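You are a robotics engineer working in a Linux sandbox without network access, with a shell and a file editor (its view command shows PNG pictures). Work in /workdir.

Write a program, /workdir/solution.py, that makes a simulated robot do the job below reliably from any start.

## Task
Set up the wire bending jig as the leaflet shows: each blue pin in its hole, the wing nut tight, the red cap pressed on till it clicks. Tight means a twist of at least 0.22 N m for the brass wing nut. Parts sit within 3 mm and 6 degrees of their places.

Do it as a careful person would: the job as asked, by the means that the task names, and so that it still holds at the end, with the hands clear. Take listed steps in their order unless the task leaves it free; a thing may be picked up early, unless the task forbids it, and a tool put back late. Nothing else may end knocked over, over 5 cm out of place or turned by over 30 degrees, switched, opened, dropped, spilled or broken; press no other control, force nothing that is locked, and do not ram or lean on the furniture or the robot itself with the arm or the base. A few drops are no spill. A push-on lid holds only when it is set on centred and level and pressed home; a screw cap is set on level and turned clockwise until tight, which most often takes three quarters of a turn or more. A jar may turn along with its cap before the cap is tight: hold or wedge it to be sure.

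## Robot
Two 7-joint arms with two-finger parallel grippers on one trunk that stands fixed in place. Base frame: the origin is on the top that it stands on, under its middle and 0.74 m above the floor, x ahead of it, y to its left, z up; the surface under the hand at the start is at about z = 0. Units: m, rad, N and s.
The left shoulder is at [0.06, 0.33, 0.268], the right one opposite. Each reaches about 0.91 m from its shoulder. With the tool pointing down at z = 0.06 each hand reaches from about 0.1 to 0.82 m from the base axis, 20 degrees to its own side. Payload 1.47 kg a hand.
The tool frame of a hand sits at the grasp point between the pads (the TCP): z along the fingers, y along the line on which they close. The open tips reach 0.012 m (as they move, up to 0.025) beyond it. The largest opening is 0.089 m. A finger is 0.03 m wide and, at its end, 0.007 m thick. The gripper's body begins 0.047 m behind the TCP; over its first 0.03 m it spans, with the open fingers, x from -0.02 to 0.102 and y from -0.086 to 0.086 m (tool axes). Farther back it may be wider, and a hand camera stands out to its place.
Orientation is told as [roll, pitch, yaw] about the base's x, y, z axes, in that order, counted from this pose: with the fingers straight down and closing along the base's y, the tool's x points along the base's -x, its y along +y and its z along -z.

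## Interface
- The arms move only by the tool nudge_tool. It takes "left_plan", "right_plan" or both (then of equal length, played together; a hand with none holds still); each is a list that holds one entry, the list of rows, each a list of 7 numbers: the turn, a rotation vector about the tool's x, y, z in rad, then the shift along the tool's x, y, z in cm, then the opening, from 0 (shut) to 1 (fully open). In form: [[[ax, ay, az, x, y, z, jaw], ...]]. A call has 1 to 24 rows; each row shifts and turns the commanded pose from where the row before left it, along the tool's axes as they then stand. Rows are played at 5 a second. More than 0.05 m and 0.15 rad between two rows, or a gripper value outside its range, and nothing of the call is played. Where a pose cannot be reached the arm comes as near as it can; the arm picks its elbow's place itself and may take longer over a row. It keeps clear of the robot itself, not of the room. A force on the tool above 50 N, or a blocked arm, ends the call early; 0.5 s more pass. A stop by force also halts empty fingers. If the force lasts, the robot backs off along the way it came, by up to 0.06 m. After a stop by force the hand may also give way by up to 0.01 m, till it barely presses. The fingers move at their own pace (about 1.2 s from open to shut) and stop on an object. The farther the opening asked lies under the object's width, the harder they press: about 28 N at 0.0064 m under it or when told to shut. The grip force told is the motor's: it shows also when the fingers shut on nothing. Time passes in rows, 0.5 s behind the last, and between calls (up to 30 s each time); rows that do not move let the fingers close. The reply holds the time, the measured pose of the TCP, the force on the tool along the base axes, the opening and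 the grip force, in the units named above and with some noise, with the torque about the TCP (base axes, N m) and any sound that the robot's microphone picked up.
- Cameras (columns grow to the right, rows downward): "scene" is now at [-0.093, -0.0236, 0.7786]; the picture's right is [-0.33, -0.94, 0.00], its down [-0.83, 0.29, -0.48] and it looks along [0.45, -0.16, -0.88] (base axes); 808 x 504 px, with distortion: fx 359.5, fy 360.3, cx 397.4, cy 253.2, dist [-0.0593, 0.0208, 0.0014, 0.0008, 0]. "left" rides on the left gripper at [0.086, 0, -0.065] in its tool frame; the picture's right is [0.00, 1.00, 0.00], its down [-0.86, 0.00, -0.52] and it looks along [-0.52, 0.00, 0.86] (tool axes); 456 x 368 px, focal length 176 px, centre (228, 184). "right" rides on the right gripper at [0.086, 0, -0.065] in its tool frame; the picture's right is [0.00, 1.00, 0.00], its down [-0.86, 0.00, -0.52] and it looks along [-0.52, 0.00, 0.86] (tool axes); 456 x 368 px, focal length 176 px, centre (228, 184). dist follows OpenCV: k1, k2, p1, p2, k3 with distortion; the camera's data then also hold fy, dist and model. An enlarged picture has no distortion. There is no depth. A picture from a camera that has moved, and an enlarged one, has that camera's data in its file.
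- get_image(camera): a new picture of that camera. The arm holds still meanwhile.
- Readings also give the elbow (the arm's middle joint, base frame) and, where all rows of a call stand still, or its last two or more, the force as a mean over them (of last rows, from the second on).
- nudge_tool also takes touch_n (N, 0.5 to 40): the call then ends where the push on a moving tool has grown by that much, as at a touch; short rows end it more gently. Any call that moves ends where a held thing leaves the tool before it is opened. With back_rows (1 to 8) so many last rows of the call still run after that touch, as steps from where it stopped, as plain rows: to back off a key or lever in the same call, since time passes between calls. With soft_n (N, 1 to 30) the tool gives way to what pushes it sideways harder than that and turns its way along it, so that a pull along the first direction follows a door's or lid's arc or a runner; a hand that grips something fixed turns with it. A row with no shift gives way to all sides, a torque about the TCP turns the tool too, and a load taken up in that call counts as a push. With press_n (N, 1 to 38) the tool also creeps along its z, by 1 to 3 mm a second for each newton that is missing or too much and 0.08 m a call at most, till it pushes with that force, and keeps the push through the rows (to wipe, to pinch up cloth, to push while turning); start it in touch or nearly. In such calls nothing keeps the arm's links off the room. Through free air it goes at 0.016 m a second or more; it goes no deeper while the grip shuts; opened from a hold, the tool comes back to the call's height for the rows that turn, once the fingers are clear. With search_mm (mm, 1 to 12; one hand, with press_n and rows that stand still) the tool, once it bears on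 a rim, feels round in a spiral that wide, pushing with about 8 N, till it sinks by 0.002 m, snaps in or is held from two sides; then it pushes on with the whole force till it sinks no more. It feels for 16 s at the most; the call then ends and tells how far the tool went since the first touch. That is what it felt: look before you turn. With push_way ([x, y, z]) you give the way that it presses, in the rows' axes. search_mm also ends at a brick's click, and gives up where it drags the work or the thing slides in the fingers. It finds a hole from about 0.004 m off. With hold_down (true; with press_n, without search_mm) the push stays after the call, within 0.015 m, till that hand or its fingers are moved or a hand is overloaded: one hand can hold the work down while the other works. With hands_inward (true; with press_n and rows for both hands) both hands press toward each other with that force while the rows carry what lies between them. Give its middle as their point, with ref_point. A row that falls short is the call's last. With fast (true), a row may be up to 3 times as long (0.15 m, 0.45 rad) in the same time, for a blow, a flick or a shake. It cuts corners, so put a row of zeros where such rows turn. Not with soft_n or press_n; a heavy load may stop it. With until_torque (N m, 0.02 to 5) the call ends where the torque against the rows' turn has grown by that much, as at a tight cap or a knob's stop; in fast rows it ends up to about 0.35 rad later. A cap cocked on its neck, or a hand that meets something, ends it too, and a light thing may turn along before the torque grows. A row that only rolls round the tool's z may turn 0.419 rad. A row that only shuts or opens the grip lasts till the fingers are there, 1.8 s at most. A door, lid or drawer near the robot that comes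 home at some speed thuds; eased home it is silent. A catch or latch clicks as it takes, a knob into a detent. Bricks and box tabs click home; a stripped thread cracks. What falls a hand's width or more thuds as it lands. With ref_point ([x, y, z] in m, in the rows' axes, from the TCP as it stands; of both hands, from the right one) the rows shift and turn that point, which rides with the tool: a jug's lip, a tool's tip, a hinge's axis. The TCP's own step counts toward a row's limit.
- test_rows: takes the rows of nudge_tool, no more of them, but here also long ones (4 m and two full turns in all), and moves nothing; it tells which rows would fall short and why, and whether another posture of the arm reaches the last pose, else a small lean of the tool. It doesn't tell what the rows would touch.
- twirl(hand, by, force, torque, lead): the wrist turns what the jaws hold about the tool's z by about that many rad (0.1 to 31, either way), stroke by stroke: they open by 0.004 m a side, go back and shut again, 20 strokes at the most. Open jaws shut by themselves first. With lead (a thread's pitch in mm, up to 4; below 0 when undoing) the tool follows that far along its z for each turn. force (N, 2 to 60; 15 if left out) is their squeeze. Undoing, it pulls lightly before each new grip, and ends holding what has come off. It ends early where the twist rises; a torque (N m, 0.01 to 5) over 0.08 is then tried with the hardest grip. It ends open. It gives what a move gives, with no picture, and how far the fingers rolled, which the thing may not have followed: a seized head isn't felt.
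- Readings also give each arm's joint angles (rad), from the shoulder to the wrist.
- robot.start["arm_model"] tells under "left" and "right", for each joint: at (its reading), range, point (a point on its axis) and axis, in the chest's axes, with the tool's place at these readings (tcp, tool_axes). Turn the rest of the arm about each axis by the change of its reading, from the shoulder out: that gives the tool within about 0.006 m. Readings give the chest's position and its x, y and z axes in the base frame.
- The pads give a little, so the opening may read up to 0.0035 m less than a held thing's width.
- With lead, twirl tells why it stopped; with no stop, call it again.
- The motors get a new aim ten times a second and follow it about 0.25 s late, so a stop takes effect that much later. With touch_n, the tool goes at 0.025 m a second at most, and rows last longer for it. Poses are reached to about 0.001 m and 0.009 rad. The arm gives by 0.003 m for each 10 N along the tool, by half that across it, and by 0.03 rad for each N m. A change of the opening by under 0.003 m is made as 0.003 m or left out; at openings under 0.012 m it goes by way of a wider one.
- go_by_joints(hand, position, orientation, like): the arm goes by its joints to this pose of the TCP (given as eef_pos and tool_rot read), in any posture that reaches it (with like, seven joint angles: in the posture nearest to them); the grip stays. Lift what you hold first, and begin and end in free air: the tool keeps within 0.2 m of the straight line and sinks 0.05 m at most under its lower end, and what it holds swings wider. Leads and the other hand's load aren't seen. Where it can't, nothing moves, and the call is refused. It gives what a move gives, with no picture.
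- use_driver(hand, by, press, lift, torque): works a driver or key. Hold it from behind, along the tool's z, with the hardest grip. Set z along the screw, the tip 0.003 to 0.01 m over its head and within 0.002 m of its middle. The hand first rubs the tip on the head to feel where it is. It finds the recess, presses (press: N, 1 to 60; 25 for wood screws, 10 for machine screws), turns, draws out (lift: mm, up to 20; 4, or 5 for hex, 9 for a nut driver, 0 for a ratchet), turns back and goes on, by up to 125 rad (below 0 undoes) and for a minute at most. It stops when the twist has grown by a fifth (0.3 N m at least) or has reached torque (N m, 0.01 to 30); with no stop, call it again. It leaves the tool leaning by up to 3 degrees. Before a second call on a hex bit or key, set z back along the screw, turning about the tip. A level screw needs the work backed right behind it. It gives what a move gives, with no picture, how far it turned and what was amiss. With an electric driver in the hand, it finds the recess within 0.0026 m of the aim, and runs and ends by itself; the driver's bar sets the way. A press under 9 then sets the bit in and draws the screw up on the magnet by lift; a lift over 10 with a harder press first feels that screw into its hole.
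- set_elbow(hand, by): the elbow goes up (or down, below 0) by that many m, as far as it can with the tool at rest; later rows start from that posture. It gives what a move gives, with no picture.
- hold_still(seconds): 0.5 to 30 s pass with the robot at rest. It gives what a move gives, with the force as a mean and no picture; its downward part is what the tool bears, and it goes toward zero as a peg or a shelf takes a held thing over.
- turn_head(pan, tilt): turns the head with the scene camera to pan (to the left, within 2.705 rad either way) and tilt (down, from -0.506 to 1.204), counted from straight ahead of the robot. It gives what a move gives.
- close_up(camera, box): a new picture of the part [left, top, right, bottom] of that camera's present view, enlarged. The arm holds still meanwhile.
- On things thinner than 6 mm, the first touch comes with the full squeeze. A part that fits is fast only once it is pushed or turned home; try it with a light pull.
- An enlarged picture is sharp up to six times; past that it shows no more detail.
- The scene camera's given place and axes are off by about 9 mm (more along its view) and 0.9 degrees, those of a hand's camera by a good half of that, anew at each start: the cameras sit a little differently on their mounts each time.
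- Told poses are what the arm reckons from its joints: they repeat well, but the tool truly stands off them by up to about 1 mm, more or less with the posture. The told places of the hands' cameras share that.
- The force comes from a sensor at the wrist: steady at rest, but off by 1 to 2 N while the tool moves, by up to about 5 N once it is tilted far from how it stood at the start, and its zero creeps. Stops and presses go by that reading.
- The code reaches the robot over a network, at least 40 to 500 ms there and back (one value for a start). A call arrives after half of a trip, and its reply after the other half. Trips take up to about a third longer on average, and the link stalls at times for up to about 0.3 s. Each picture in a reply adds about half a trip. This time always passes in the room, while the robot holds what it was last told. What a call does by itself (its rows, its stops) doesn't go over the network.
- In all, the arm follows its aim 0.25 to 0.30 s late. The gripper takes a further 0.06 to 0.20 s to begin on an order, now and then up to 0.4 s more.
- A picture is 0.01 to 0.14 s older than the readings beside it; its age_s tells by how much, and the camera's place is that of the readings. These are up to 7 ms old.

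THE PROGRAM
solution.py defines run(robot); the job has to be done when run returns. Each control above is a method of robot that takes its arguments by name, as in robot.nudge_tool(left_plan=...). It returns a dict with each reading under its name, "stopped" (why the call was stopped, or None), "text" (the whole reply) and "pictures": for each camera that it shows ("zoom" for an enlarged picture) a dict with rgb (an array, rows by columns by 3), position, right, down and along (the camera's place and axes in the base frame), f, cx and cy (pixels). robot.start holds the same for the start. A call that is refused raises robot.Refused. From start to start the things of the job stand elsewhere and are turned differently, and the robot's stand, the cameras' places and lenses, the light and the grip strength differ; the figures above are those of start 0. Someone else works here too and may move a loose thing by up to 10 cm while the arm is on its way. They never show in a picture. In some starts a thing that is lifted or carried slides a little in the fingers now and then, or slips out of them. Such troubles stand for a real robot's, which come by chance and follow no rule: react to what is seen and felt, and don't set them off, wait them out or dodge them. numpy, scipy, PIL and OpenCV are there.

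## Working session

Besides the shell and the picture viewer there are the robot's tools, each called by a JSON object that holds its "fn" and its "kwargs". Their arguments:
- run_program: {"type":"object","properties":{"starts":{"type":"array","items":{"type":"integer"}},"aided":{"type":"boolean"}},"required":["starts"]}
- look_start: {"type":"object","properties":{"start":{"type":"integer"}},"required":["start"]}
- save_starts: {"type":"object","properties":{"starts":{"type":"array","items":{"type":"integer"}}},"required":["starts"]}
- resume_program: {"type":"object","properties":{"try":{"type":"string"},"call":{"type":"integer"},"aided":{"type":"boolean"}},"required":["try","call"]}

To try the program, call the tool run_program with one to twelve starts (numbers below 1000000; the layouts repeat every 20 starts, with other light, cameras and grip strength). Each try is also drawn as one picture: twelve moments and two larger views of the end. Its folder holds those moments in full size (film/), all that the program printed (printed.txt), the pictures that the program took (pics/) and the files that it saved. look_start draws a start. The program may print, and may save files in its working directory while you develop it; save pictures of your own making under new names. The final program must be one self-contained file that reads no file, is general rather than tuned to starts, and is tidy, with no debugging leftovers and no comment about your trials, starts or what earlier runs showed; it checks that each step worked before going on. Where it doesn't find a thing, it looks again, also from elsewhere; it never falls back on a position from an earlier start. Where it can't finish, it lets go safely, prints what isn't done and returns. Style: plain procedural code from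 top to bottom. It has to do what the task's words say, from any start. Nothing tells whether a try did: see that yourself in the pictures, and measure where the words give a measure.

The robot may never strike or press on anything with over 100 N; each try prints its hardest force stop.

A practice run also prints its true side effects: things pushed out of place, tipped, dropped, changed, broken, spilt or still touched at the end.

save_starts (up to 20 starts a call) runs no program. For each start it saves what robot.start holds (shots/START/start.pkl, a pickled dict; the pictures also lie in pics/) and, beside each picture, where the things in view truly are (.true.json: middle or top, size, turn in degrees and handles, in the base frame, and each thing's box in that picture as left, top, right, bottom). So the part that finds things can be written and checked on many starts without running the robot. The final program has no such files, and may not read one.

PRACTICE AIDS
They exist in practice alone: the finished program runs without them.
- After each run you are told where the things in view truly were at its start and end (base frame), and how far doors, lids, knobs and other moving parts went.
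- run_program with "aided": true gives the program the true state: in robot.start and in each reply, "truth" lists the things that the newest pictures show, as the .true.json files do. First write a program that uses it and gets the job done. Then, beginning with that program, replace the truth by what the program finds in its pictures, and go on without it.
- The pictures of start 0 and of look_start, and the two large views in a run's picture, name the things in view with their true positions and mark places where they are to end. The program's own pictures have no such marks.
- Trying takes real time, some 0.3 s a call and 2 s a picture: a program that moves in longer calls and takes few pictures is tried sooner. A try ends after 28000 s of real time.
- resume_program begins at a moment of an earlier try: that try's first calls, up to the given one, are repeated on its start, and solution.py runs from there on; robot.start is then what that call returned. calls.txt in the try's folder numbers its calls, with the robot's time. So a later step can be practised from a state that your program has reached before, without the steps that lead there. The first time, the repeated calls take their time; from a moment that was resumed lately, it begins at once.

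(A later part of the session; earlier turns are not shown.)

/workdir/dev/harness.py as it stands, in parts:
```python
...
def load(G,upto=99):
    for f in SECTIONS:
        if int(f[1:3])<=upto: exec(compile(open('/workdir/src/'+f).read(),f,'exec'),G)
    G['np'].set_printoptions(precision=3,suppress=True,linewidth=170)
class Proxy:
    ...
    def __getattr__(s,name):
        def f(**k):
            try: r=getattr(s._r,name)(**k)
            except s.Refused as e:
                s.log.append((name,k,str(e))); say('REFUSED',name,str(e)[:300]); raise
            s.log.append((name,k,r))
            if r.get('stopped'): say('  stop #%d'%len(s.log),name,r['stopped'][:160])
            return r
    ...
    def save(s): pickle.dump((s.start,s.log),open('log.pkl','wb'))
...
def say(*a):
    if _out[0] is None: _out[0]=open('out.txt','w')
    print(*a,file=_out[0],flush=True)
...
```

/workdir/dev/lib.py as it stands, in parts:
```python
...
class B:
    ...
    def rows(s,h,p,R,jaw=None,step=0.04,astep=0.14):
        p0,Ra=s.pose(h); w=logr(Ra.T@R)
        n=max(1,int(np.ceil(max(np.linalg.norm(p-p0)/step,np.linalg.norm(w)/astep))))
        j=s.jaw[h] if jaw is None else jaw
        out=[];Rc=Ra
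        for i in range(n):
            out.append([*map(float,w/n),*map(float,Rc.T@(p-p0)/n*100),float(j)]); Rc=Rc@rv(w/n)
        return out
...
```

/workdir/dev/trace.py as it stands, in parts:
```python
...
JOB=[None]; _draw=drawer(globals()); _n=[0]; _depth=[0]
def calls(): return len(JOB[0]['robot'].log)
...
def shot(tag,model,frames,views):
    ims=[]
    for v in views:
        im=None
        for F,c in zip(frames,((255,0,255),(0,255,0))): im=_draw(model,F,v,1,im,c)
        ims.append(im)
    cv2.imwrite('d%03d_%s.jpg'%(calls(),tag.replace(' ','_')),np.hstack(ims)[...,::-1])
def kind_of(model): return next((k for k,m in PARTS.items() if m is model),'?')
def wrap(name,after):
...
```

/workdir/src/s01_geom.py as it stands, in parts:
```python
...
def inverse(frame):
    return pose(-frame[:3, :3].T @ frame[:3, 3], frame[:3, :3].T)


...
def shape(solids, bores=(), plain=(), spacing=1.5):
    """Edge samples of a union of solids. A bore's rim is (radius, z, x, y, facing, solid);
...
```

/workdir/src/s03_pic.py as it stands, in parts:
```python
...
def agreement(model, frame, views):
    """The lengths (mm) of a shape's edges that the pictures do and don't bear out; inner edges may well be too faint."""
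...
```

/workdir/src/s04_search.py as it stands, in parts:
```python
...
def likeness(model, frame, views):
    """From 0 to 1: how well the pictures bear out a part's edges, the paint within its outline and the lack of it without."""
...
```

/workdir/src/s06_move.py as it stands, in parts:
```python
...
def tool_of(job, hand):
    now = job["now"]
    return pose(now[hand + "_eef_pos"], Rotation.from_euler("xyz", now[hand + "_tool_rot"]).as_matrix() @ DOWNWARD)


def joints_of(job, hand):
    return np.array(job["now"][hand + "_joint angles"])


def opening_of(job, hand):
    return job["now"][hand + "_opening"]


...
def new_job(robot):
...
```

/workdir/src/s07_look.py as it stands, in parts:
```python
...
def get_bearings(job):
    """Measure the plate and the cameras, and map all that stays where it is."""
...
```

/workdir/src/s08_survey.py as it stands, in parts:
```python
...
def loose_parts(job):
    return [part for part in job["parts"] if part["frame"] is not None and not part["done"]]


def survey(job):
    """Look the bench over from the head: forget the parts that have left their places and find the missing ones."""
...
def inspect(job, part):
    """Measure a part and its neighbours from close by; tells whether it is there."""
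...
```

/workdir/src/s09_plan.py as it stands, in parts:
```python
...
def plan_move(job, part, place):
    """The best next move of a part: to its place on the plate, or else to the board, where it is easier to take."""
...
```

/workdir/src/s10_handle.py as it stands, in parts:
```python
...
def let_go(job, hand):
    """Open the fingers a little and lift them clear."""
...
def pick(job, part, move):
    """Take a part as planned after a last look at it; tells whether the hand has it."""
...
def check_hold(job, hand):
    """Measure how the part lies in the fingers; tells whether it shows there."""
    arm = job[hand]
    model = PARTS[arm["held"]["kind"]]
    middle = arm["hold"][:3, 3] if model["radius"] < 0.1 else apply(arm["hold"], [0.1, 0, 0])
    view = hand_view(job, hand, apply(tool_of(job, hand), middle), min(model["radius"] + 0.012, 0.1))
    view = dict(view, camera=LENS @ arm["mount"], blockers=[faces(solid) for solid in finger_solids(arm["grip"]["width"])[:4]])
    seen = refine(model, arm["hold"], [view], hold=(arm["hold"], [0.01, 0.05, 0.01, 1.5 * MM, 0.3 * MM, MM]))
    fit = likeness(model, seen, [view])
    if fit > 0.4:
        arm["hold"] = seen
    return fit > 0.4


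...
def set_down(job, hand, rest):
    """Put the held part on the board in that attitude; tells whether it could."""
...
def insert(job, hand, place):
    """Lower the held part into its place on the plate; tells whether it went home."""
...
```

```bash
cd /workdir; cat runs/017_start7/out.txt | cut -c1-190; ls runs/017_start7 | head -20
```

```text
#58 survey [] 15s
#65  likeness locate block 0.80 
#65 inspect block at [0.24  0.349 0.035] tilt 4 truth (array([-0.4,  0.1,  0.6]), 'tilt', 3, 'yaw', 43.0) 15s
#65 plan_move left w18 cost 0.8 lean 12,15 rest None 
#68  likeness pick block 0.87 
#73 pick True open 18.0 grip 28 hold [ 0.  0. 28.] 17s
#75  likeness check_hold block 0.89 
#75 check_hold True hold [-0.6  0.2 27.7] tilt 3.8 truth (array([ 0.1, -1.1,  0.7]), 'tilt', 4, 'yaw', 44.0) 
#78   likeness check_hold block 0.92 
#78  check_hold True hold [-0.4  0.3 27.5] tilt 0.1 truth (array([ 0.1,  1. , -0.1]), 'tilt', 1, 'yaw', 90.0) 
#80  plate_shift [ 0.  -0.5  0.1] 
  stop #82 nudge_tool stopped in row 15 (left hand): the force on the tool changed by as much as was asked; the commanded pose now lies on the row's line, as far along as the tool go
#82 insert True 17s
  at [-0.369  0.311 -0.233] [-0.7, 0.0, 0.4]
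  truth (array([-0. ,  0.1, -6. ]), 'tilt', 0, 'yaw', 90.0)
#93  likeness locate bar 0.92 
#93 inspect bar at [ 0.204 -0.191  0.019] tilt 9 truth (array([ 1.2,  0.5, -0.6]), 'tilt', 9, 'yaw', -144.0) 13s
#93 plan_move right w20 cost 1.3 lean 9,15 rest None 
#99  likeness pick bar 0.94 
#104 pick True open 20.1 grip 28 hold [ 0.   0.  26.5] 23s
#106  likeness check_hold bar 0.91 
#106 check_hold True hold [-0.6  0.1 26.5] tilt 9.3 truth (array([ 1.2,  0.8, -0.8]), 'tilt', 9, 'yaw', -144.0) 
#109   likeness check_hold bar 0.93 
#109  check_hold True hold [-0.7  0.1 26.5] tilt 0.2 truth (array([ 0.2,  0.1, -0.7]), 'tilt', 1, 'yaw', -90.0) 
#111  plate_shift [0.2 0.4 0.2] 
  stop #113 nudge_tool stopped in row 15 (right hand): the force on the tool changed by as much as was asked; the commanded pose now lies on the row's line, as far along as the tool g
#113 insert True 21s
  at [-0.635  0.015  0.283] [-0.3, -1.6, 0.4]
  truth (array([ 0. ,  1. , -4.4]), 'tilt', 0, 'yaw', -90.0)
#128  likeness locate pin 0.64 
#128 inspect pin at [0.528 0.393 0.02 ] tilt 0 truth (array([-0.8,  0.4, -0.3]), 'tilt', 0, 'yaw', -59.0) 21s
#128 plan_move left w12 cost 0.5 lean 0,0 rest None 
#131  likeness pick pin 0.97 
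#136 pick True open 12.1 grip 28 hold [ 0.   0.  24.9] 15s
#138  likeness check_hold pin 0.94 
#138 check_hold True hold [ 0.2  0.1 25.6] tilt 0.4 truth (array([-0.5,  0.5, -0.2]), 'tilt', 0, 'yaw', -59.0) 
#141   likeness check_hold pin 0.92 
#141  check_hold True hold [ 0.5  0.2 26.9] tilt 0.3 truth (array([0.2, 0.3, 0.4]), 'tilt', 0, 'yaw', -36.0) 
#143  plate_shift [ 0.  -0.4  0.1] 
#145 insert True 19s
  at [-0.104 -0.083  0.051] [-2.8, 1.7, 6.9]
  truth (array([ 0.1,  0.2, -0. ]), 'tilt', 0, 'yaw', -35.0)
#156  likeness locate pin 0.87 
#156  likeness locate pin 0.82 
#156 inspect pin at [0.526 0.014 0.02 ] tilt 0 truth (array([-0.1,  0.8, -0.1]), 'tilt', 0, 'yaw', 80.0) 11s
#156 plan_move left w12 cost 1.1 lean 0,0 rest None 
#161  likeness pick pin 0.92 
#166 pick True open 12.1 grip 27 hold [ 0.  -0.  24.9] 20s
#168  likeness check_hold pin 0.93 
#168 check_hold True hold [-0.6  0.1 25.2] tilt 0.4 truth (array([-0.8,  1.6,  0.4]), 'tilt', 0, 'yaw', 80.0) 
#173   likeness check_hold pin 0.95 
#173  check_hold True hold [-0.5  0.1 25.2] tilt 0.1 truth (array([-0. ,  0.5,  0.9]), 'tilt', 0, 'yaw', -113.0) 
#175  plate_shift [-0.  -0.3  0. ] 
#177 insert True 26s
  at [ 0.017  0.086 -0.554] [-1.9, 1.5, 5.8]
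  truth (array([ 0. ,  0.2, -0. ]), 'tilt', 0, 'yaw', -113.0)
#188  likeness locate pin 0.92 
#188 inspect pin at [0.507 0.058 0.034] tilt 0 truth (array([-0.2,  0.5,  0.1]), 'tilt', 0, 'yaw', 135.0) 11s
#188 plan_move left w12 cost 0.7 lean 8,7 rest None 
#191  likeness pick pin 0.98 
#196 pick True open 12.1 grip 28 hold [ 0.   0.  26.4] 20s
#198  likeness check_hold pin 0.92 
#198 check_hold True hold [-0.4  0.1 26.3] tilt 0.4 truth (array([-0.2,  0.3,  0.2]), 'tilt', 0, 'yaw', 135.0) 
#201   likeness check_hold pin 0.92 
#201  check_hold True hold [-0.5  0.1 26.3] tilt 0.2 truth (array([0.1, 0.2, 0.3]), 'tilt', 0, 'yaw', 156.0) 
#203  plate_shift [ 0.1 -0.4  0.2] 
  stop #205 nudge_tool stopped in row 12 (left hand): the force on the tool changed by as much as was asked; the commanded pose now lies on the row's line, as far along as the tool go
#205 insert False 18s
  at [ 0.177 -0.643 13.808] [-0.4, -0.3, -0.6]
  truth (array([ 0.1,  0.2, -0. ]), 'tilt', 0, 'yaw', 151.0)
#216  likeness locate pin 0.85 
#216 inspect pin at [0.415 0.029 0.04 ] tilt 0 truth (array([0.1, 0.7, 0.1]), 'tilt', 0, 'yaw', 151.0) 10s
#216 plan_move left w12 cost 0.4 lean 0,0 rest None 
#219  likeness pick pin 0.98 
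#224 pick True open 11.5 grip 28 hold [ 0.  -0.  24.9] 20s
#226  likeness check_hold pin 0.93 
#226 check_hold True hold [-0.1  0.2 25.5] tilt 0.2 truth (array([-0.1,  0.8, -0.1]), 'tilt', 0, 'yaw', 151.0) 
#229   likeness check_hold pin 0.93 
#229  check_hold True hold [-0.1  0.2 25.5] tilt 0.2 truth (array([-0.5,  0.4,  0.7]), 'tilt', 0, 'yaw', 168.0) 
#231  plate_shift [ 0.4 -0.1 -0.1] 
#233 insert True 16s
  at [ 0.521 -0.384 -0.34 ] [-2.9, 1.5, 6.9]
  truth (array([ 0.1,  0.2, -0. ]), 'tilt', 0, 'yaw', 168.0)
#244  likeness locate pin 0.74 
#244 inspect pin at [0.42  0.402 0.034] tilt 0 truth (array([-0.4,  0.5,  0.2]), 'tilt', 0, 'yaw', 37.0) 12s
#244 plan_move left w12 cost 0.4 lean 0,0 rest None 
#247  likeness pick pin 0.96 
  stop #252 nudge_tool stopped in row 5 (left hand): the held thing left the tool; the commanded pose is now the measured one
#252 pick False open 0.0 grip 20 hold  17s
#259  likeness locate pin 0.80 
#259 inspect pin at [0.412 0.291 0.034] tilt 0 truth (array([-0.1,  0.4, -0. ]), 'tilt', 0, 'yaw', 50.0) 12s
#259 plan_move left w12 cost 0.4 lean 0,0 rest None 
#262  likeness pick pin 0.95 
#267 pick True open 12.1 grip 28 hold [ 0.   0.  24.9] 16s
#269  likeness check_hold pin 0.91 
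#269 check_hold True hold [-0.7  0.1 25. ] tilt 0.4 truth (array([ 0.7, -0.1,  0.2]), 'tilt', 0, 'yaw', 50.0) 
#272   likeness check_hold pin 0.94 
#272  check_hold True hold [-0.7  0.1 25. ] tilt 0.2 truth (array([0.3, 1. , 0.8]), 'tilt', 0, 'yaw', -179.0) 
#274  plate_shift [ 0.3 -0.3 -0. ] 
#276 insert True 19s
  at [ 0.457 -0.827 -0.49 ] [-2.7, 2.1, 6.8]
  truth (array([ 0.2,  0.1, -0. ]), 'tilt', 0, 'yaw', -178.0)
#288 survey [] 12s
#296  likeness locate pin 0.77 
#296 inspect pin at [0.42  0.402 0.034] tilt 0 truth (array([-0.7,  0.5,  0.3]), 'tilt', 0, 'yaw', 28.0) 15s
#296 plan_move left w12 cost 0.3 lean 0,0 rest None 
#299  likeness pick pin 0.95 
#304 pick True open 12.1 grip 28 hold [ 0.  -0.  24.9] 19s
#306  likeness check_hold pin 0.91 
#306 check_hold True hold [-0.5  0.2 25.1] tilt 0.7 truth (array([-0.1,  1. ,  1. ]), 'tilt', 0, 'yaw', 28.0) 
#309   likeness check_hold pin 0.91 
#309  check_hold True hold [-0.4  0.2 25.1] tilt 0.1 truth (array([0.3, 0. , 0.6]), 'tilt', 1, 'yaw', -36.0) 
#311  plate_shift [ 0.2 -0.5 -0.2] 
#313 insert True 19s
  at [ 0.04  -0.386 -0.469] [-2.7, 2.1, 7.4]
  truth (array([ 0.1,  0.1, -0. ]), 'tilt', 0, 'yaw', -36.0)
#324  likeness locate black former 0.71 
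#324 inspect black former at [0.313 0.366 0.022] tilt 0 truth (array([-0.3,  0. ,  0.2]), 'tilt', 0, 'yaw', 25.0) 12s
#324 plan_move left w30 cost 1.0 lean 0,0 rest None 
#327  likeness pick black former 0.96 
#332 pick True open 30.1 grip 28 hold [ 0.  -0.  20.2] 18s
#334  likeness check_hold black former 0.38 
#334 check_hold False hold [ 0.  -0.  20.2] tilt 0.2 truth (array([-0.1,  0.2, -0. ]), 'tilt', 0, 'yaw', 25.0) 
#337   likeness check_hold black former 0.39 
#337  check_hold False hold [ 0.  -0.  20.2] tilt 0.2 truth (array([0. , 0.4, 0.3]), 'tilt', 0, 'yaw', 120.0) 
#337 insert False 12s
  at [ 0.098 -0.27  54.728] [-0.1, 0.2, -0.9]
  truth (array([ 0.1,  0.2, -0. ]), 'tilt', 0, 'yaw', 120.0)
#348  likeness locate black former 0.08 
#348 inspect ('black former', np.False_) 12s
#354  likeness locate black former 0.86 
#354 inspect black former at [0.329 0.277 0.022] tilt 0 truth (array([-0.1,  0.3, -0. ]), 'tilt', 0, 'yaw', -22.0) 10s
#354 plan_move left w30 cost 1.0 lean 0,0 rest None 
#357  likeness pick black former 0.92 
#362 pick True open 30.1 grip 28 hold [-0.   0.  20.2] 18s
#364  likeness check_hold black former 0.58 
#364 check_hold True hold [-0.6  0.1 20.4] tilt 0.2 truth (array([-0.1, -0.1,  0.1]), 'tilt', 0, 'yaw', -22.0) 
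#367   likeness check_hold black former 0.53 
#367  check_hold True hold [-0.5  0.1 20.3] tilt 0.1 truth (array([0.2, 0.6, 0. ]), 'tilt', 0, 'yaw', 117.0) 
#369  plate_shift [ 0.2 -0.2  0. ] 
  stop #371 nudge_tool stopped in row 12 (left hand): the force on the tool changed by as much as was asked; the commanded pose now lies on the row's line, as far along as the tool go
#371 insert False 22s
  at [ 0.984 -1.13  15.97 ] [-0.4, 0.3, 0.4]
  truth (array([ 0.1,  0.2, -0. ]), 'tilt', 0, 'yaw', 120.0)
#382  likeness locate black former 0.66 
#382 inspect black former at [0.415 0.029 0.06 ] tilt 0 truth (array([ 0. ,  0.5, -0. ]), 'tilt', 0, 'yaw', 117.0) 11s
#382 plan_move left w30 cost 1.5 lean 0,0 rest None 
#385  likeness pick black former 0.85 
#390 pick True open 30.1 grip 28 hold [ 0.  -0.  20.2] 22s
#392  likeness check_hold black former 0.38 
#392 check_hold False hold [ 0.  -0.  20.2] tilt 0.1 truth (array([0.2, 0.8, 0.1]), 'tilt', 0, 'yaw', 117.0) 
#395   likeness check_hold black former 0.38 
#395  check_hold False hold [ 0.  -0.  20.2] tilt 0.2 truth (array([0.4, 0.5, 0.2]), 'tilt', 0, 'yaw', 118.0) 
#395 insert False 
  at [-0.315 -0.321 54.828] [-0.1, -0.1, -0.9]
  truth (array([ 0.1,  1.2, -0. ]), 'tilt', 0, 'yaw', 121.0)
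#406  likeness locate brass former 0.86 
#406 inspect brass former at [0.178 0.149 0.008] tilt 0 truth (array([-0.1,  0.9,  0.1]), 'tilt', 180, 'yaw', -156.0) 11s
#406 plan_move right w22 cost 1.2 lean 0,0 rest None 
#414  likeness pick brass former 0.93 
#419 pick True open 21.7 grip 28 hold [-0.   0.  20.5] 24s
#421  likeness check_hold brass former 0.89 
#421 check_hold True hold [ 0.2  0.  21.1] tilt 0.4 truth (array([-0.2,  0. ,  0.3]), 'tilt', 180, 'yaw', -155.0) 
#426   likeness check_hold brass former 0.92 
#426  check_hold True hold [ 0.2  0.1 21. ] tilt 0.2 truth (array([ 0.2, -0.8,  0. ]), 'tilt', 180, 'yaw', -123.0) 
#428  plate_shift [-0.1  0.6  0.2] 
#430 insert True 31s
  at [ 0.576  0.997 -0.025] [-1.2, -1.8, 6.3]
  truth (array([ 0.2,  1.1, -0. ]), 'tilt', 180, 'yaw', -123.0)
#442  likeness locate black former 0.32 
#442 inspect ('black former', np.False_) 11s
#450 survey [] 16s
#457  likeness locate black former 0.39 
#457 inspect ('black former', np.False_) 14s
#463  likeness locate black former 0.25 
#463 inspect ('black former', np.False_) 8s
#469  likeness locate collar 0.83 
#469 inspect collar at [ 0.236 -0.131  0.019] tilt 0 truth (array([0.3, 0.5, 0. ]), 'tilt', 0, 'yaw', -23.0) 10s
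#469 plan_move right w26 cost 2.4 lean 0,0 rest None 
#475  likeness pick collar 0.94 
#480 pick True open 26.0 grip 28 hold [-0.   0.  23.4] 27s
#482  likeness check_hold collar 0.62 
#482 check_hold True hold [ 0.1  0.  23.4] tilt 0.2 truth (array([-0.5,  0.3, -0.5]), 'tilt', 0, 'yaw', -23.0) 
#485   likeness check_hold collar 0.44 
#485  check_hold True hold [ 0.1  0.  23.4] tilt 0.1 truth (array([ 0.1,  0.2, -0.3]), 'tilt', 0, 'yaw', -122.0) 
#487  plate_shift [ 0.3  0.5 -0. ] 
#489 insert True 21s
  at [0.28  0.726 0.058] [-1.2, -2.1, 6.9]
  truth (array([0.2, 0.2, 0. ]), 'tilt', 0, 'yaw', -123.0)
#500  likeness locate lever 0.90 
#500 inspect lever at [ 0.45  -0.313  0.028] tilt 0 truth (array([-0.8, -0. , -0. ]), 'tilt', 0, 'yaw', 0.0) 12s
#500 plan_move right w12 cost 0.0 lean 0,0 rest None 
#503  likeness pick lever 0.90 
#508 pick True open 12.1 grip 28 hold [-85.    0.   14.4] 20s
#510  likeness check_hold lever 0.84 
#510 check_hold True hold [-84.6  -0.3  13.7] tilt 0.2 truth (array([-1. , -0.4, -0. ]), 'tilt', 0, 'yaw', 0.0) 
#513   likeness check_hold lever 0.82 
#513  check_hold True hold [-84.6  -0.3  13.5] tilt 0.3 truth (array([-0.2,  0. ,  0.1]), 'tilt', 0, 'yaw', -90.0) 
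#515  plate_shift [-0.   0.4 -0.2] 
  stop #517 nudge_tool stopped in row 15 (right hand): the force on the tool changed by as much as was asked; the commanded pose now lies on the row's line, as far along as the tool g
#517 insert True 17s
  at [ 0.452  0.833 -0.1  ] [0.5, 0.1, -1.5]
  truth (array([68.7, -0. , -0. ]), 'tilt', 0, 'yaw', -90.0)
calls.txt
d065_locate_block.jpg
d068_pick_block.jpg
d075_check_hold_block.jpg
d078_check_hold_block.jpg
d093_locate_bar.jpg
d099_pick_bar.jpg
d106_check_hold_bar.jpg
d109_check_hold_bar.jpg
d128_locate_pin.jpg
d131_pick_pin.jpg
d138_check_hold_pin.jpg
d141_check_hold_pin.jpg
d156_locate_pin.jpg
d161_pick_pin.jpg
d168_check_hold_pin.jpg
d173_check_hold_pin.jpg
d188_locate_pin.jpg
d191_pick_pin.jpg
d198_check_hold_pin.jpg
```

View /workdir/runs/017_start7/film.png

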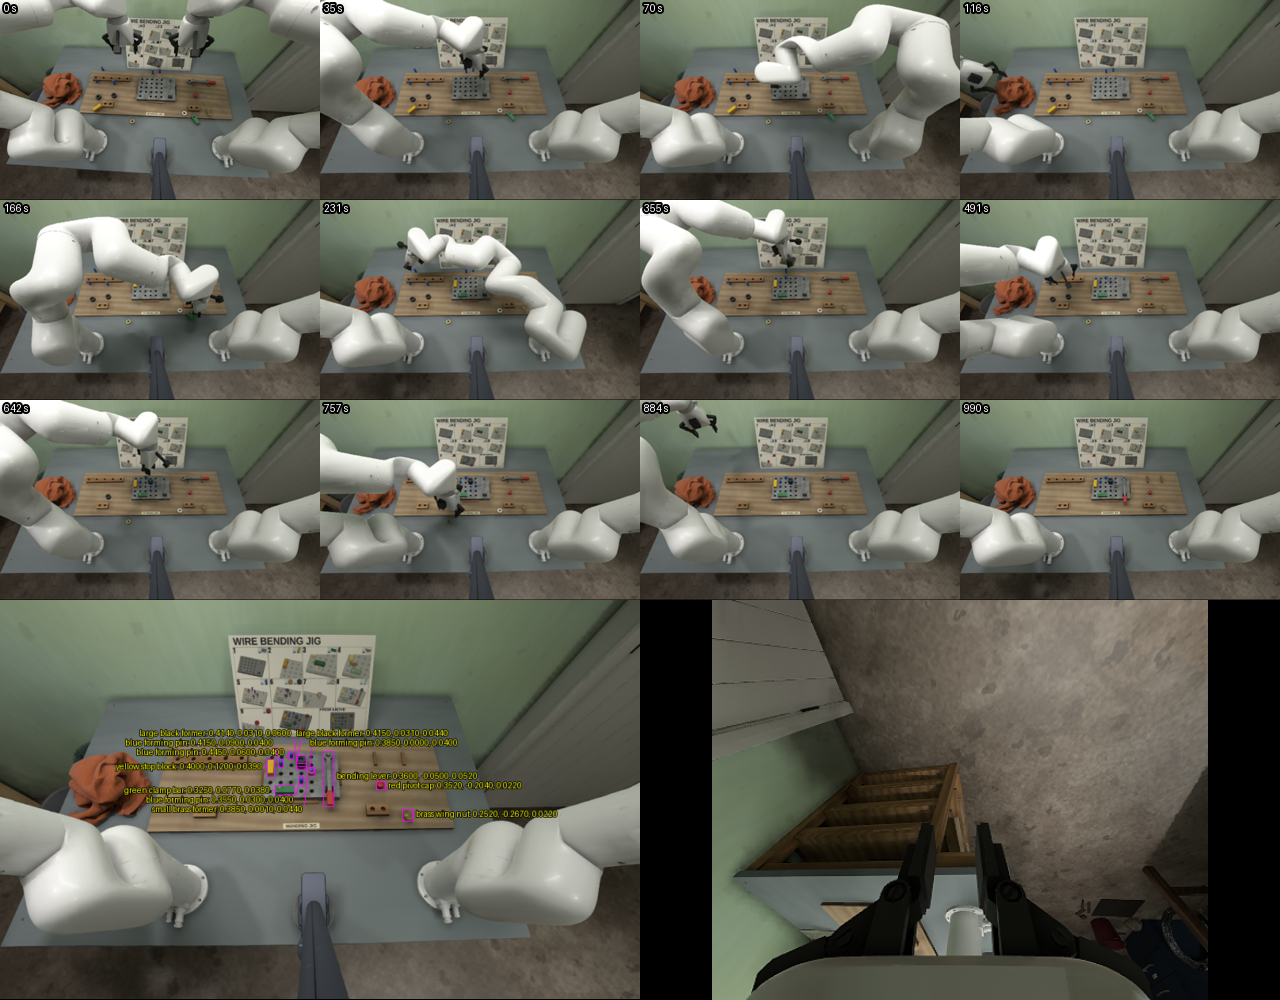

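```bash
cd /workdir; cat > dev/m.py <<'E'
import sys,cv2,numpy as np
ims=[cv2.imread(f) for f in sys.argv[2:]]; W=int(sys.argv[1]); rows=[[]]
for im,f in zip(ims,sys.argv[2:]):
    cv2.putText(im,f.split('/')[-1][:-4],(4,14),0,0.5,(0,255,255),1)
    if sum(i.shape[1] for i in rows[-1])+im.shape[1]>W: rows.append([])
    rows[-1].append(im)
out=[]
for r in rows:
    if not r: continue
    h=max(i.shape[0] for i in r); row=np.hstack([np.pad(i,((0,h-i.shape[0]),(0,0),(0,0))) for i in r]); out.append(np.pad(row,((0,0),(0,max(W-row.shape[1],0)),(0,0)))[:,:W])
cv2.imwrite('/workdir/pics/m.png',np.vstack(out))
E
cd runs/017_start7; python ../../dev/m.py 1368 d334* d337* d485* d201* d109* d513* d128* d327*; python - <<'E'
import pickle
s,log=pickle.load(open('log.pkl','rb'))
for i in (204,232,251): print(log[i][2]['text'][:900],'\n')
E
```

```text
t: 392.4
left_eef_pos: [0.4124, 0.0301, 0.08]
left_tool_rot: [0.002, 0.125, 2.875]
left_contact_force: [-0.4, -0.3, -0.6]
left_wrist_torque: [0.04, -0.07, 0.01]
left_opening: 0.0121
left_gripper_force: 28.0
left_joint angles: [0.654, 0.154, 0.063, 2.365, -0.126, 0.513, 0.555]
left_elbow: [0.1348, 0.269, 0.55]
right_eef_pos: [-0.0087, -0.8541, 0.2236]
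right_tool_rot: [-0.086, -0.042, 1.437]
right_contact_force: [0.1, -0.1, 0.1]
right_wrist_torque: [0.01, 0.01, 0.0]
right_opening: 0.0887
right_gripper_force: 0.1
right_joint angles: [0.984, -0.258, -2.669, 1.756, -0.033, 1.196, 0.024]
right_elbow: [0.0132, -0.443, 0.5391]
left joints allow a turn about the tool's z of: [3.665, -2.618]
chest position: [0.0001, 0.0, 0.2679]
chest axes: [[1.0, 0.0, 0.0], [0.0, 1.0, 0.0], [0.0, 0.0, 1.0]]
head pan, tilt: [0.002, 1.068]
stopped in row 12 (left hand): the force on the tool changed by as much as w 

t: 443.7
left_eef_pos: [0.4153, 0.0297, 0.0652]
left_tool_rot: [-0.002, -0.005, -1.574]
left_contact_force: [-2.9, 1.5, 6.9]
left_wrist_torque: [0.15, 0.01, 0.01]
left_opening: 0.0115
left_gripper_force: 28.0
left_joint angles: [0.654, 0.243, 0.045, 2.257, -0.009, 0.639, 2.274]
left_elbow: [0.155, 0.254, 0.5399]
right_eef_pos: [-0.0087, -0.8541, 0.2236]
right_tool_rot: [-0.086, -0.042, 1.437]
right_contact_force: [0.1, 0.0, 0.1]
right_wrist_torque: [0.01, 0.01, 0.0]
right_opening: 0.0887
right_gripper_force: 0.0
right_joint angles: [0.983, -0.258, -2.667, 1.756, -0.033, 1.196, 0.024]
right_elbow: [0.0132, -0.443, 0.5391]
left joints allow a turn about the tool's z of: [6.109, -0.873]
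chest position: [0.0001, 0.0, 0.2679]
chest axes: [[1.0, 0.0, 0.0001], [0.0, 1.0, 0.0], [-0.0001, 0.0, 1.0]]
head pan, tilt: [0.002, 1.068] 

t: 480.6
left_eef_pos: [0.4203, 0.4016, 0.1023]
left_tool_rot: [0.0, -0.002, -2.428]
left_contact_force: [-0.3, -0.4, -0.4]
left_wrist_torque: [0.08, -0.03, 0.0]
left_opening: 0.0
left_gripper_force: 20.3
left_joint angles: [-0.117, -0.127, -0.08, 2.583, -0.016, 0.688, 0.531]
left_elbow: [0.0739, 0.3358, 0.565]
right_eef_pos: [-0.0086, -0.8541, 0.2237]
right_tool_rot: [-0.086, -0.042, 1.437]
right_contact_force: [0.0, 0.0, -0.1]
right_wrist_torque: [0.0, -0.01, 0.0]
right_opening: 0.0887
right_gripper_force: 0.0
right_joint angles: [0.981, -0.258, -2.665, 1.756, -0.033, 1.196, 0.024]
right_elbow: [0.0132, -0.443, 0.5391]
left joints allow a turn about the tool's z of: [3.665, -2.618]
chest position: [0.0001, 0.0, 0.2679]
chest axes: [[1.0, 0.0, 0.0], [0.0, 1.0, 0.0], [0.0, 0.0, 1.0]]
head pan, tilt: [0.002, 1.068]
stopped in row 5 (left hand): the held thing left the tool; the commanded  
```

View /workdir/pics/m.png

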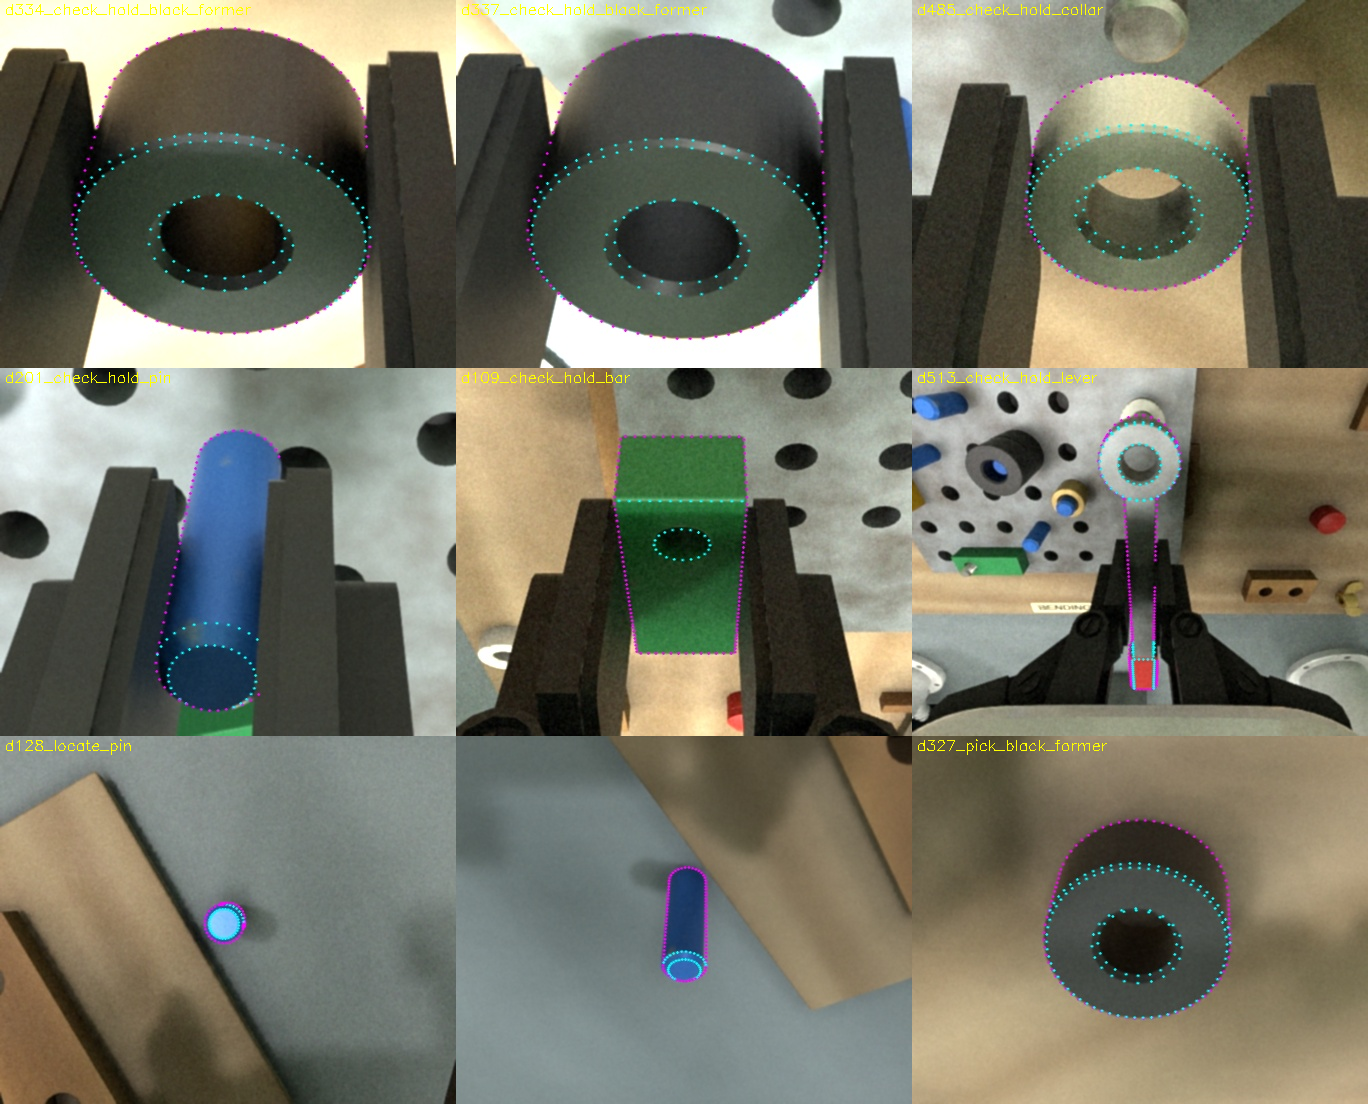

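```bash
cd /workdir; python - <<'E'
p='src/s10_handle.py'; s=open(p).read()
s=s.replace('''    fit = likeness(model, seen, [view])
    if fit > 0.4:
        arm["hold"] = seen
    return fit > 0.4
''','''    found, missed = agreement(model, seen, [view])
    if found > missed:
        arm["hold"] = seen
    return found > missed
''')
open(p,'w').write(s)
E
cat >> dev/trace.py <<'E'
def _agr(r,model,frame,views):
    who=sys._getframe(2).f_code.co_name
    if who in('likeness','merit'): return None
    shot(who+'_'+kind_of(model),model,[frame],views); return '%s %s %.0f/%.0f'%(who,kind_of(model),*r)
wrap('agreement',_agr)
import gzip
def snap():
    job=JOB[0]; j={k:v for k,v in job.items() if k not in('robot','now')}
    pickle.dump(j,gzip.open('job%d.pkz'%calls(),'wb',1)); say('#%d snap'%calls())
def unsnap(robot,path):
    job=pickle.load(gzip.open('/workdir/runs/'+path+'.pkz')); job['robot']=robot; job['now']=robot.start; JOB[0]=job; return job
def state(job,h):
    n=job['now']; return 'z %.1f F %s T %s open %.1f j7 %.2f %s'%((tool_of(job,h)[2,3]-PLATE_TOP)/MM,n[h+'_contact_force'],n[h+'_wrist_torque'],opening_of(job,h)/MM,joints_of(job,h)[6],[l[:150] for l in n['text'].split('\n') if 'sound' in l.lower() or 'click' in l.lower() or 'heard' in l.lower()])
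E
sed -i "s/say('  stop #%d'%len(s.log),name,r\['stopped'\]\[:160\])/say('  stop #%d'%len(s.log),name,r['stopped'].split(';')[0][8:130])/" dev/harness.py
cat > solution.py <<'E'
import sys; sys.path.insert(0,'/workdir/dev')
from harness import *
load(globals())
exec(open('/workdir/dev/trace.py').read())
def run(robot):
    robot=Proxy(robot); job=new_job(robot); JOB[0]=job
    try:
        get_bearings(job); survey(job); snap()
        for name,kind,place in STEPS[:3]:
            for attempt in range(6):
                ps=[p for p in loose_parts(job) if p['kind']==kind]
                if not ps: survey(job); continue
                p=ps[0]
                if not inspect(job,p): continue
                mv=plan_move(job,p,place)
                if not mv: break
                h=mv['hand']
                if not pick(job,p,mv): continue
                check_hold(job,h); snap()
                if mv['rest'] is not None:
                    set_down(job,h,PARTS[kind]['rests'][mv['rest']]); p['rest']=mv['rest']; continue
                ok=insert(job,h,place)
                say('  at',(inverse(job['plate']@place)@tool_of(job,h)@job[h]['hold'])[:3,3]/MM,job['now'][h+'_contact_force'])
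                if kind=='nut': snap(); return
                let_go(job,h)
                if ok: p['done']=True; p['frame']=job['plate']@place; break
    finally:
        robot.save()
E
```

```text
(no output)
```

{"fn": "run_program", "kwargs": {"starts": [7], "aided": true}}

```text
start 7: the program ran to its end; ended at 435 s after 215 calls; force stops 0; side effects: none; picture: runs/018_start7/film.png
truly, at the start (base frame, m): blue forming pin middle [0.412, 0.291, 0.034], turned 50.0 degrees; blue forming pin middle [0.42, 0.402, 0.034], turned 37.0 degrees; blue forming pin middle [0.527, 0.393, 0.02], turned -59.0 degrees; blue forming pin middle [0.526, 0.015, 0.02], turned 80.0 degrees; blue forming pin middle [0.507, 0.059, 0.034], turned 135.0 degrees; large black former middle [0.313, 0.366, 0.022], turned 25.0 degrees; large black former middle [0.329, 0.277, 0.022], turned -22.0 degrees; small brass former middle [0.178, 0.15, 0.008], turned -156.0 degrees; yellow stop block middle [0.24, 0.349, 0.03], turned 43.0 degrees; green clamp bar middle [0.205, -0.19, 0.014], turned -144.0 degrees; white pivot collar middle [0.236, -0.131, 0.019], turned -23.0 degrees; bending lever middle [0.45, -0.245, 0.028], turned 0.0 degrees; brass wing nut middle [0.249, -0.267, 0.022], turned 10.0 degrees; red pivot cap middle [0.352, -0.204, 0.022], turned -119.0 degrees; drilled jig plate middle [0.385, 0.03, 0.041], turned -90.0 degrees; bending jig work board middle [0.365, 0.03, 0.014], turned -90.0 degrees
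truly, at the end (base frame, m): blue forming pin middle [0.412, 0.291, 0.034], turned 50.0 degrees; blue forming pin middle [0.42, 0.402, 0.034], turned 37.0 degrees; blue forming pin middle [0.527, 0.393, 0.02], turned -59.0 degrees; blue forming pin middle [0.526, 0.015, 0.02], turned 80.0 degrees; blue forming pin middle [0.507, 0.059, 0.034], turned 135.0 degrees; large black former middle [0.313, 0.366, 0.022], turned 25.0 degrees; large black former middle [0.329, 0.277, 0.022], turned -22.0 degrees; small brass former middle [0.178, 0.15, 0.008], turned -156.0 degrees; yellow stop block middle [0.4, 0.12, 0.039], turned 90.0 degrees; green clamp bar middle [0.325, 0.077, 0.038], turned -90.0 degrees; white pivot collar middle [0.236, -0.131, 0.019], turned -23.0 degrees; bending lever middle [0.45, -0.245, 0.028], turned 0.0 degrees; brass wing nut middle [0.383, -0.152, 0.022], turned 32.0 degrees; red pivot cap middle [0.352, -0.204, 0.022], turned -119.0 degrees; drilled jig plate middle [0.385, 0.03, 0.041], turned -90.0 degrees; bending jig work board middle [0.365, 0.03, 0.014], turned -90.0 degrees
```

```bash
cd /workdir; sed -i 's/array//g' runs/018_start7/out.txt; awk '/inspect nut/{f=1} f' runs/018_start7/out.txt | cut -c1-170; cd runs/018_start7; python ../../dev/m.py 1368 $(ls d*nut* | head -8)
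```

```text
#120 inspect nut at [ 0.252 -0.262  0.022] tilt 90 truth (([-1.1,  0.4, -0.2]), 'tilt', 90, 'yaw', 10.0) 11s
#120 plan_move right w12 cost 3.4 lean 11,7 rest 1 
#123  likeness pick nut 0.82 
#129 pick False open 34.1 grip 0 hold  20s
#136  likeness locate nut 0.87 
#136 inspect nut at [ 0.251 -0.259  0.022] tilt 90 truth (([-0.2,  0.8,  0.1]), 'tilt', 90, 'yaw', 9.0) 10s
#136 plan_move left w12 cost 3.8 lean 4,15 rest 1 
#143  likeness pick nut 0.93 
#149 pick False open 34.1 grip 0 hold  30s
#156  likeness locate nut 0.86 
#156 inspect nut at [ 0.25  -0.255  0.022] tilt 89 truth (([0.1, 1. , 0.2]), 'tilt', 90, 'yaw', 9.0) 10s
#156 plan_move left w12 cost 4.3 lean 3,15 rest 1 
#159  likeness pick nut 0.91 
#165 pick False open 33.5 grip 0 hold  22s
#172  likeness locate nut 0.83 
#172 inspect nut at [ 0.251 -0.256  0.022] tilt 90 truth (([1.2, 1.7, 0.2]), 'tilt', 90, 'yaw', -16.0) 10s
#172 plan_move right w12 cost 3.8 lean 11,8 rest 1 
#179  likeness pick nut 0.94 
#185 pick False open 33.5 grip 0 hold  28s
#192  likeness locate nut 0.82 
#192 inspect nut at [ 0.253 -0.251  0.022] tilt 90 truth (([0.8, 0.9, 0.2]), 'tilt', 90, 'yaw', -17.0) 11s
#192 plan_move right w12 cost 4.3 lean 26,8 rest 1 
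#195  likeness pick nut 0.82 
#200 pick True open 12.1 grip 28 hold [ 8.  -0.  23.4] 23s
#202  agreement check_hold nut 93/10 
#202 check_hold True hold [ 7.8 -0.1 23.7] tilt 90.5 truth (([0.9, 0.8, 0.5]), 'tilt', 91, 'yaw', -16.0) 
#202 snap
#205   agreement check_hold nut 89/12 
#205  check_hold True hold [ 8.  -0.1 23.5] tilt 90.3 truth (([-2.6,  1.4, -0.3]), 'tilt', 91, 'yaw', 30.0) 
  stop #206 nudge_tool in row 10 (right hand): the force on the tool changed by as much as was asked
#208 set_down True 21s
#215  likeness locate nut 0.87 
#215 inspect nut at [ 0.381 -0.148  0.022] tilt 90 truth (([-1.9,  2. ,  0.2]), 'tilt', 90, 'yaw', 32.0) 10s
#215 plan_move FAIL 
```

View /workdir/pics/m.png

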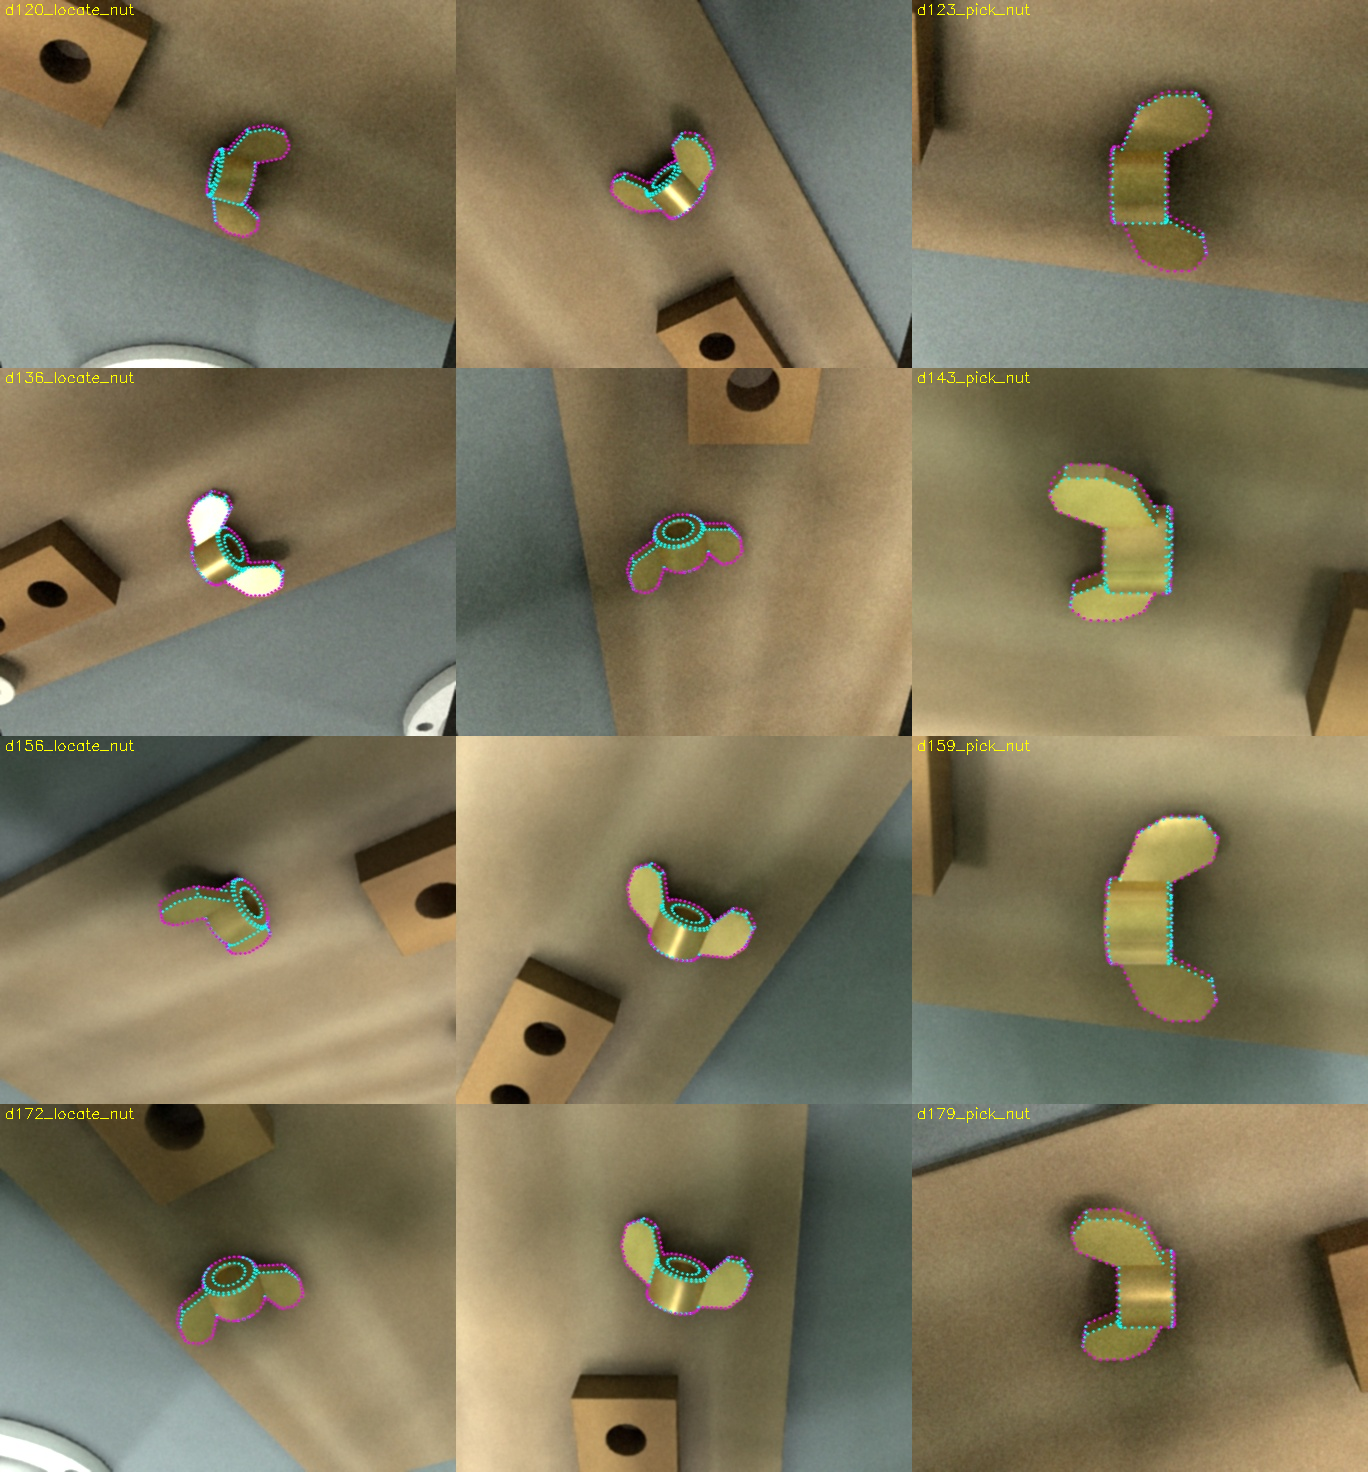

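```bash
cd /workdir/runs/018_start7; python - <<'E'
import pickle
s,log=pickle.load(open('log.pkl','rb'))
last=None
for i,(n,k,r) in enumerate(log):
    if not isinstance(r,dict): continue
    if r.get('right_gripper_force',0)>10 or r.get('left_gripper_force',0)>10:
        if 120<i<200: print(i+1,n,r['left_opening'],r['right_opening'])
    for t in r.get('truth') or []:
        if 'nut' in t['name'] and t!=last: print('  ',i+1,r.get('t'),t['centre'],t['size'],t['yaw'],t['tilt'],t['foot_top_z']); last=t
E
```

```text
   1 2.8 [0.249, -0.267, 0.022] [0.04, 0.017, 0.021] 10.0 90 [0.014, 0.031]
   72 139.5 [0.252, -0.267, 0.022] [0.04, 0.017, 0.021] 10.0 90 [0.008, 0.036]
127 nudge_tool 0.0887 0.0208
   127 252.1 [0.252, -0.263, 0.022] [0.04, 0.017, 0.021] 9.0 90 [0.008, 0.036]
147 nudge_tool 0.0208 0.0887
   147 296.2 [0.251, -0.259, 0.022] [0.04, 0.017, 0.021] 9.0 90 [0.008, 0.036]
163 nudge_tool 0.0167 0.0887
   163 330.0 [0.25, -0.26, 0.022] [0.04, 0.017, 0.021] -15.0 89 [0.008, 0.037]
   164 332.0 [0.25, -0.26, 0.022] [0.04, 0.017, 0.021] -16.0 90 [0.008, 0.036]
183 nudge_tool 0.0887 0.0205
   183 374.7 [0.251, -0.256, 0.022] [0.04, 0.017, 0.021] -17.0 90 [0.008, 0.036]
199 nudge_tool 0.0887 0.0121
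   199 408.0 [0.251, -0.256, 0.022] [0.04, 0.017, 0.021] -16.0 91 [0.011, 0.034]
200 nudge_tool 0.0887 0.0121
   200 410.1 [0.251, -0.256, 0.077] [0.04, 0.017, 0.021] -16.0 91 [0.065, 0.088]
   203 414.3 [0.386, -0.15, 0.067] [0.04, 0.017, 0.021] 30.0 91 [0.058, 0.075]
   204 415.8 [0.385, -0.15, 0.066] [0.04, 0.017, 0.021] 30.0 91 [0.058, 0.075]
   206 419.7 [0.385, -0.15, 0.022] [0.04, 0.017, 0.021] 30.0 90 [0.014, 0.031]
   207 421.6 [0.383, -0.152, 0.022] [0.04, 0.017, 0.021] 32.0 90 [0.008, 0.036]
```

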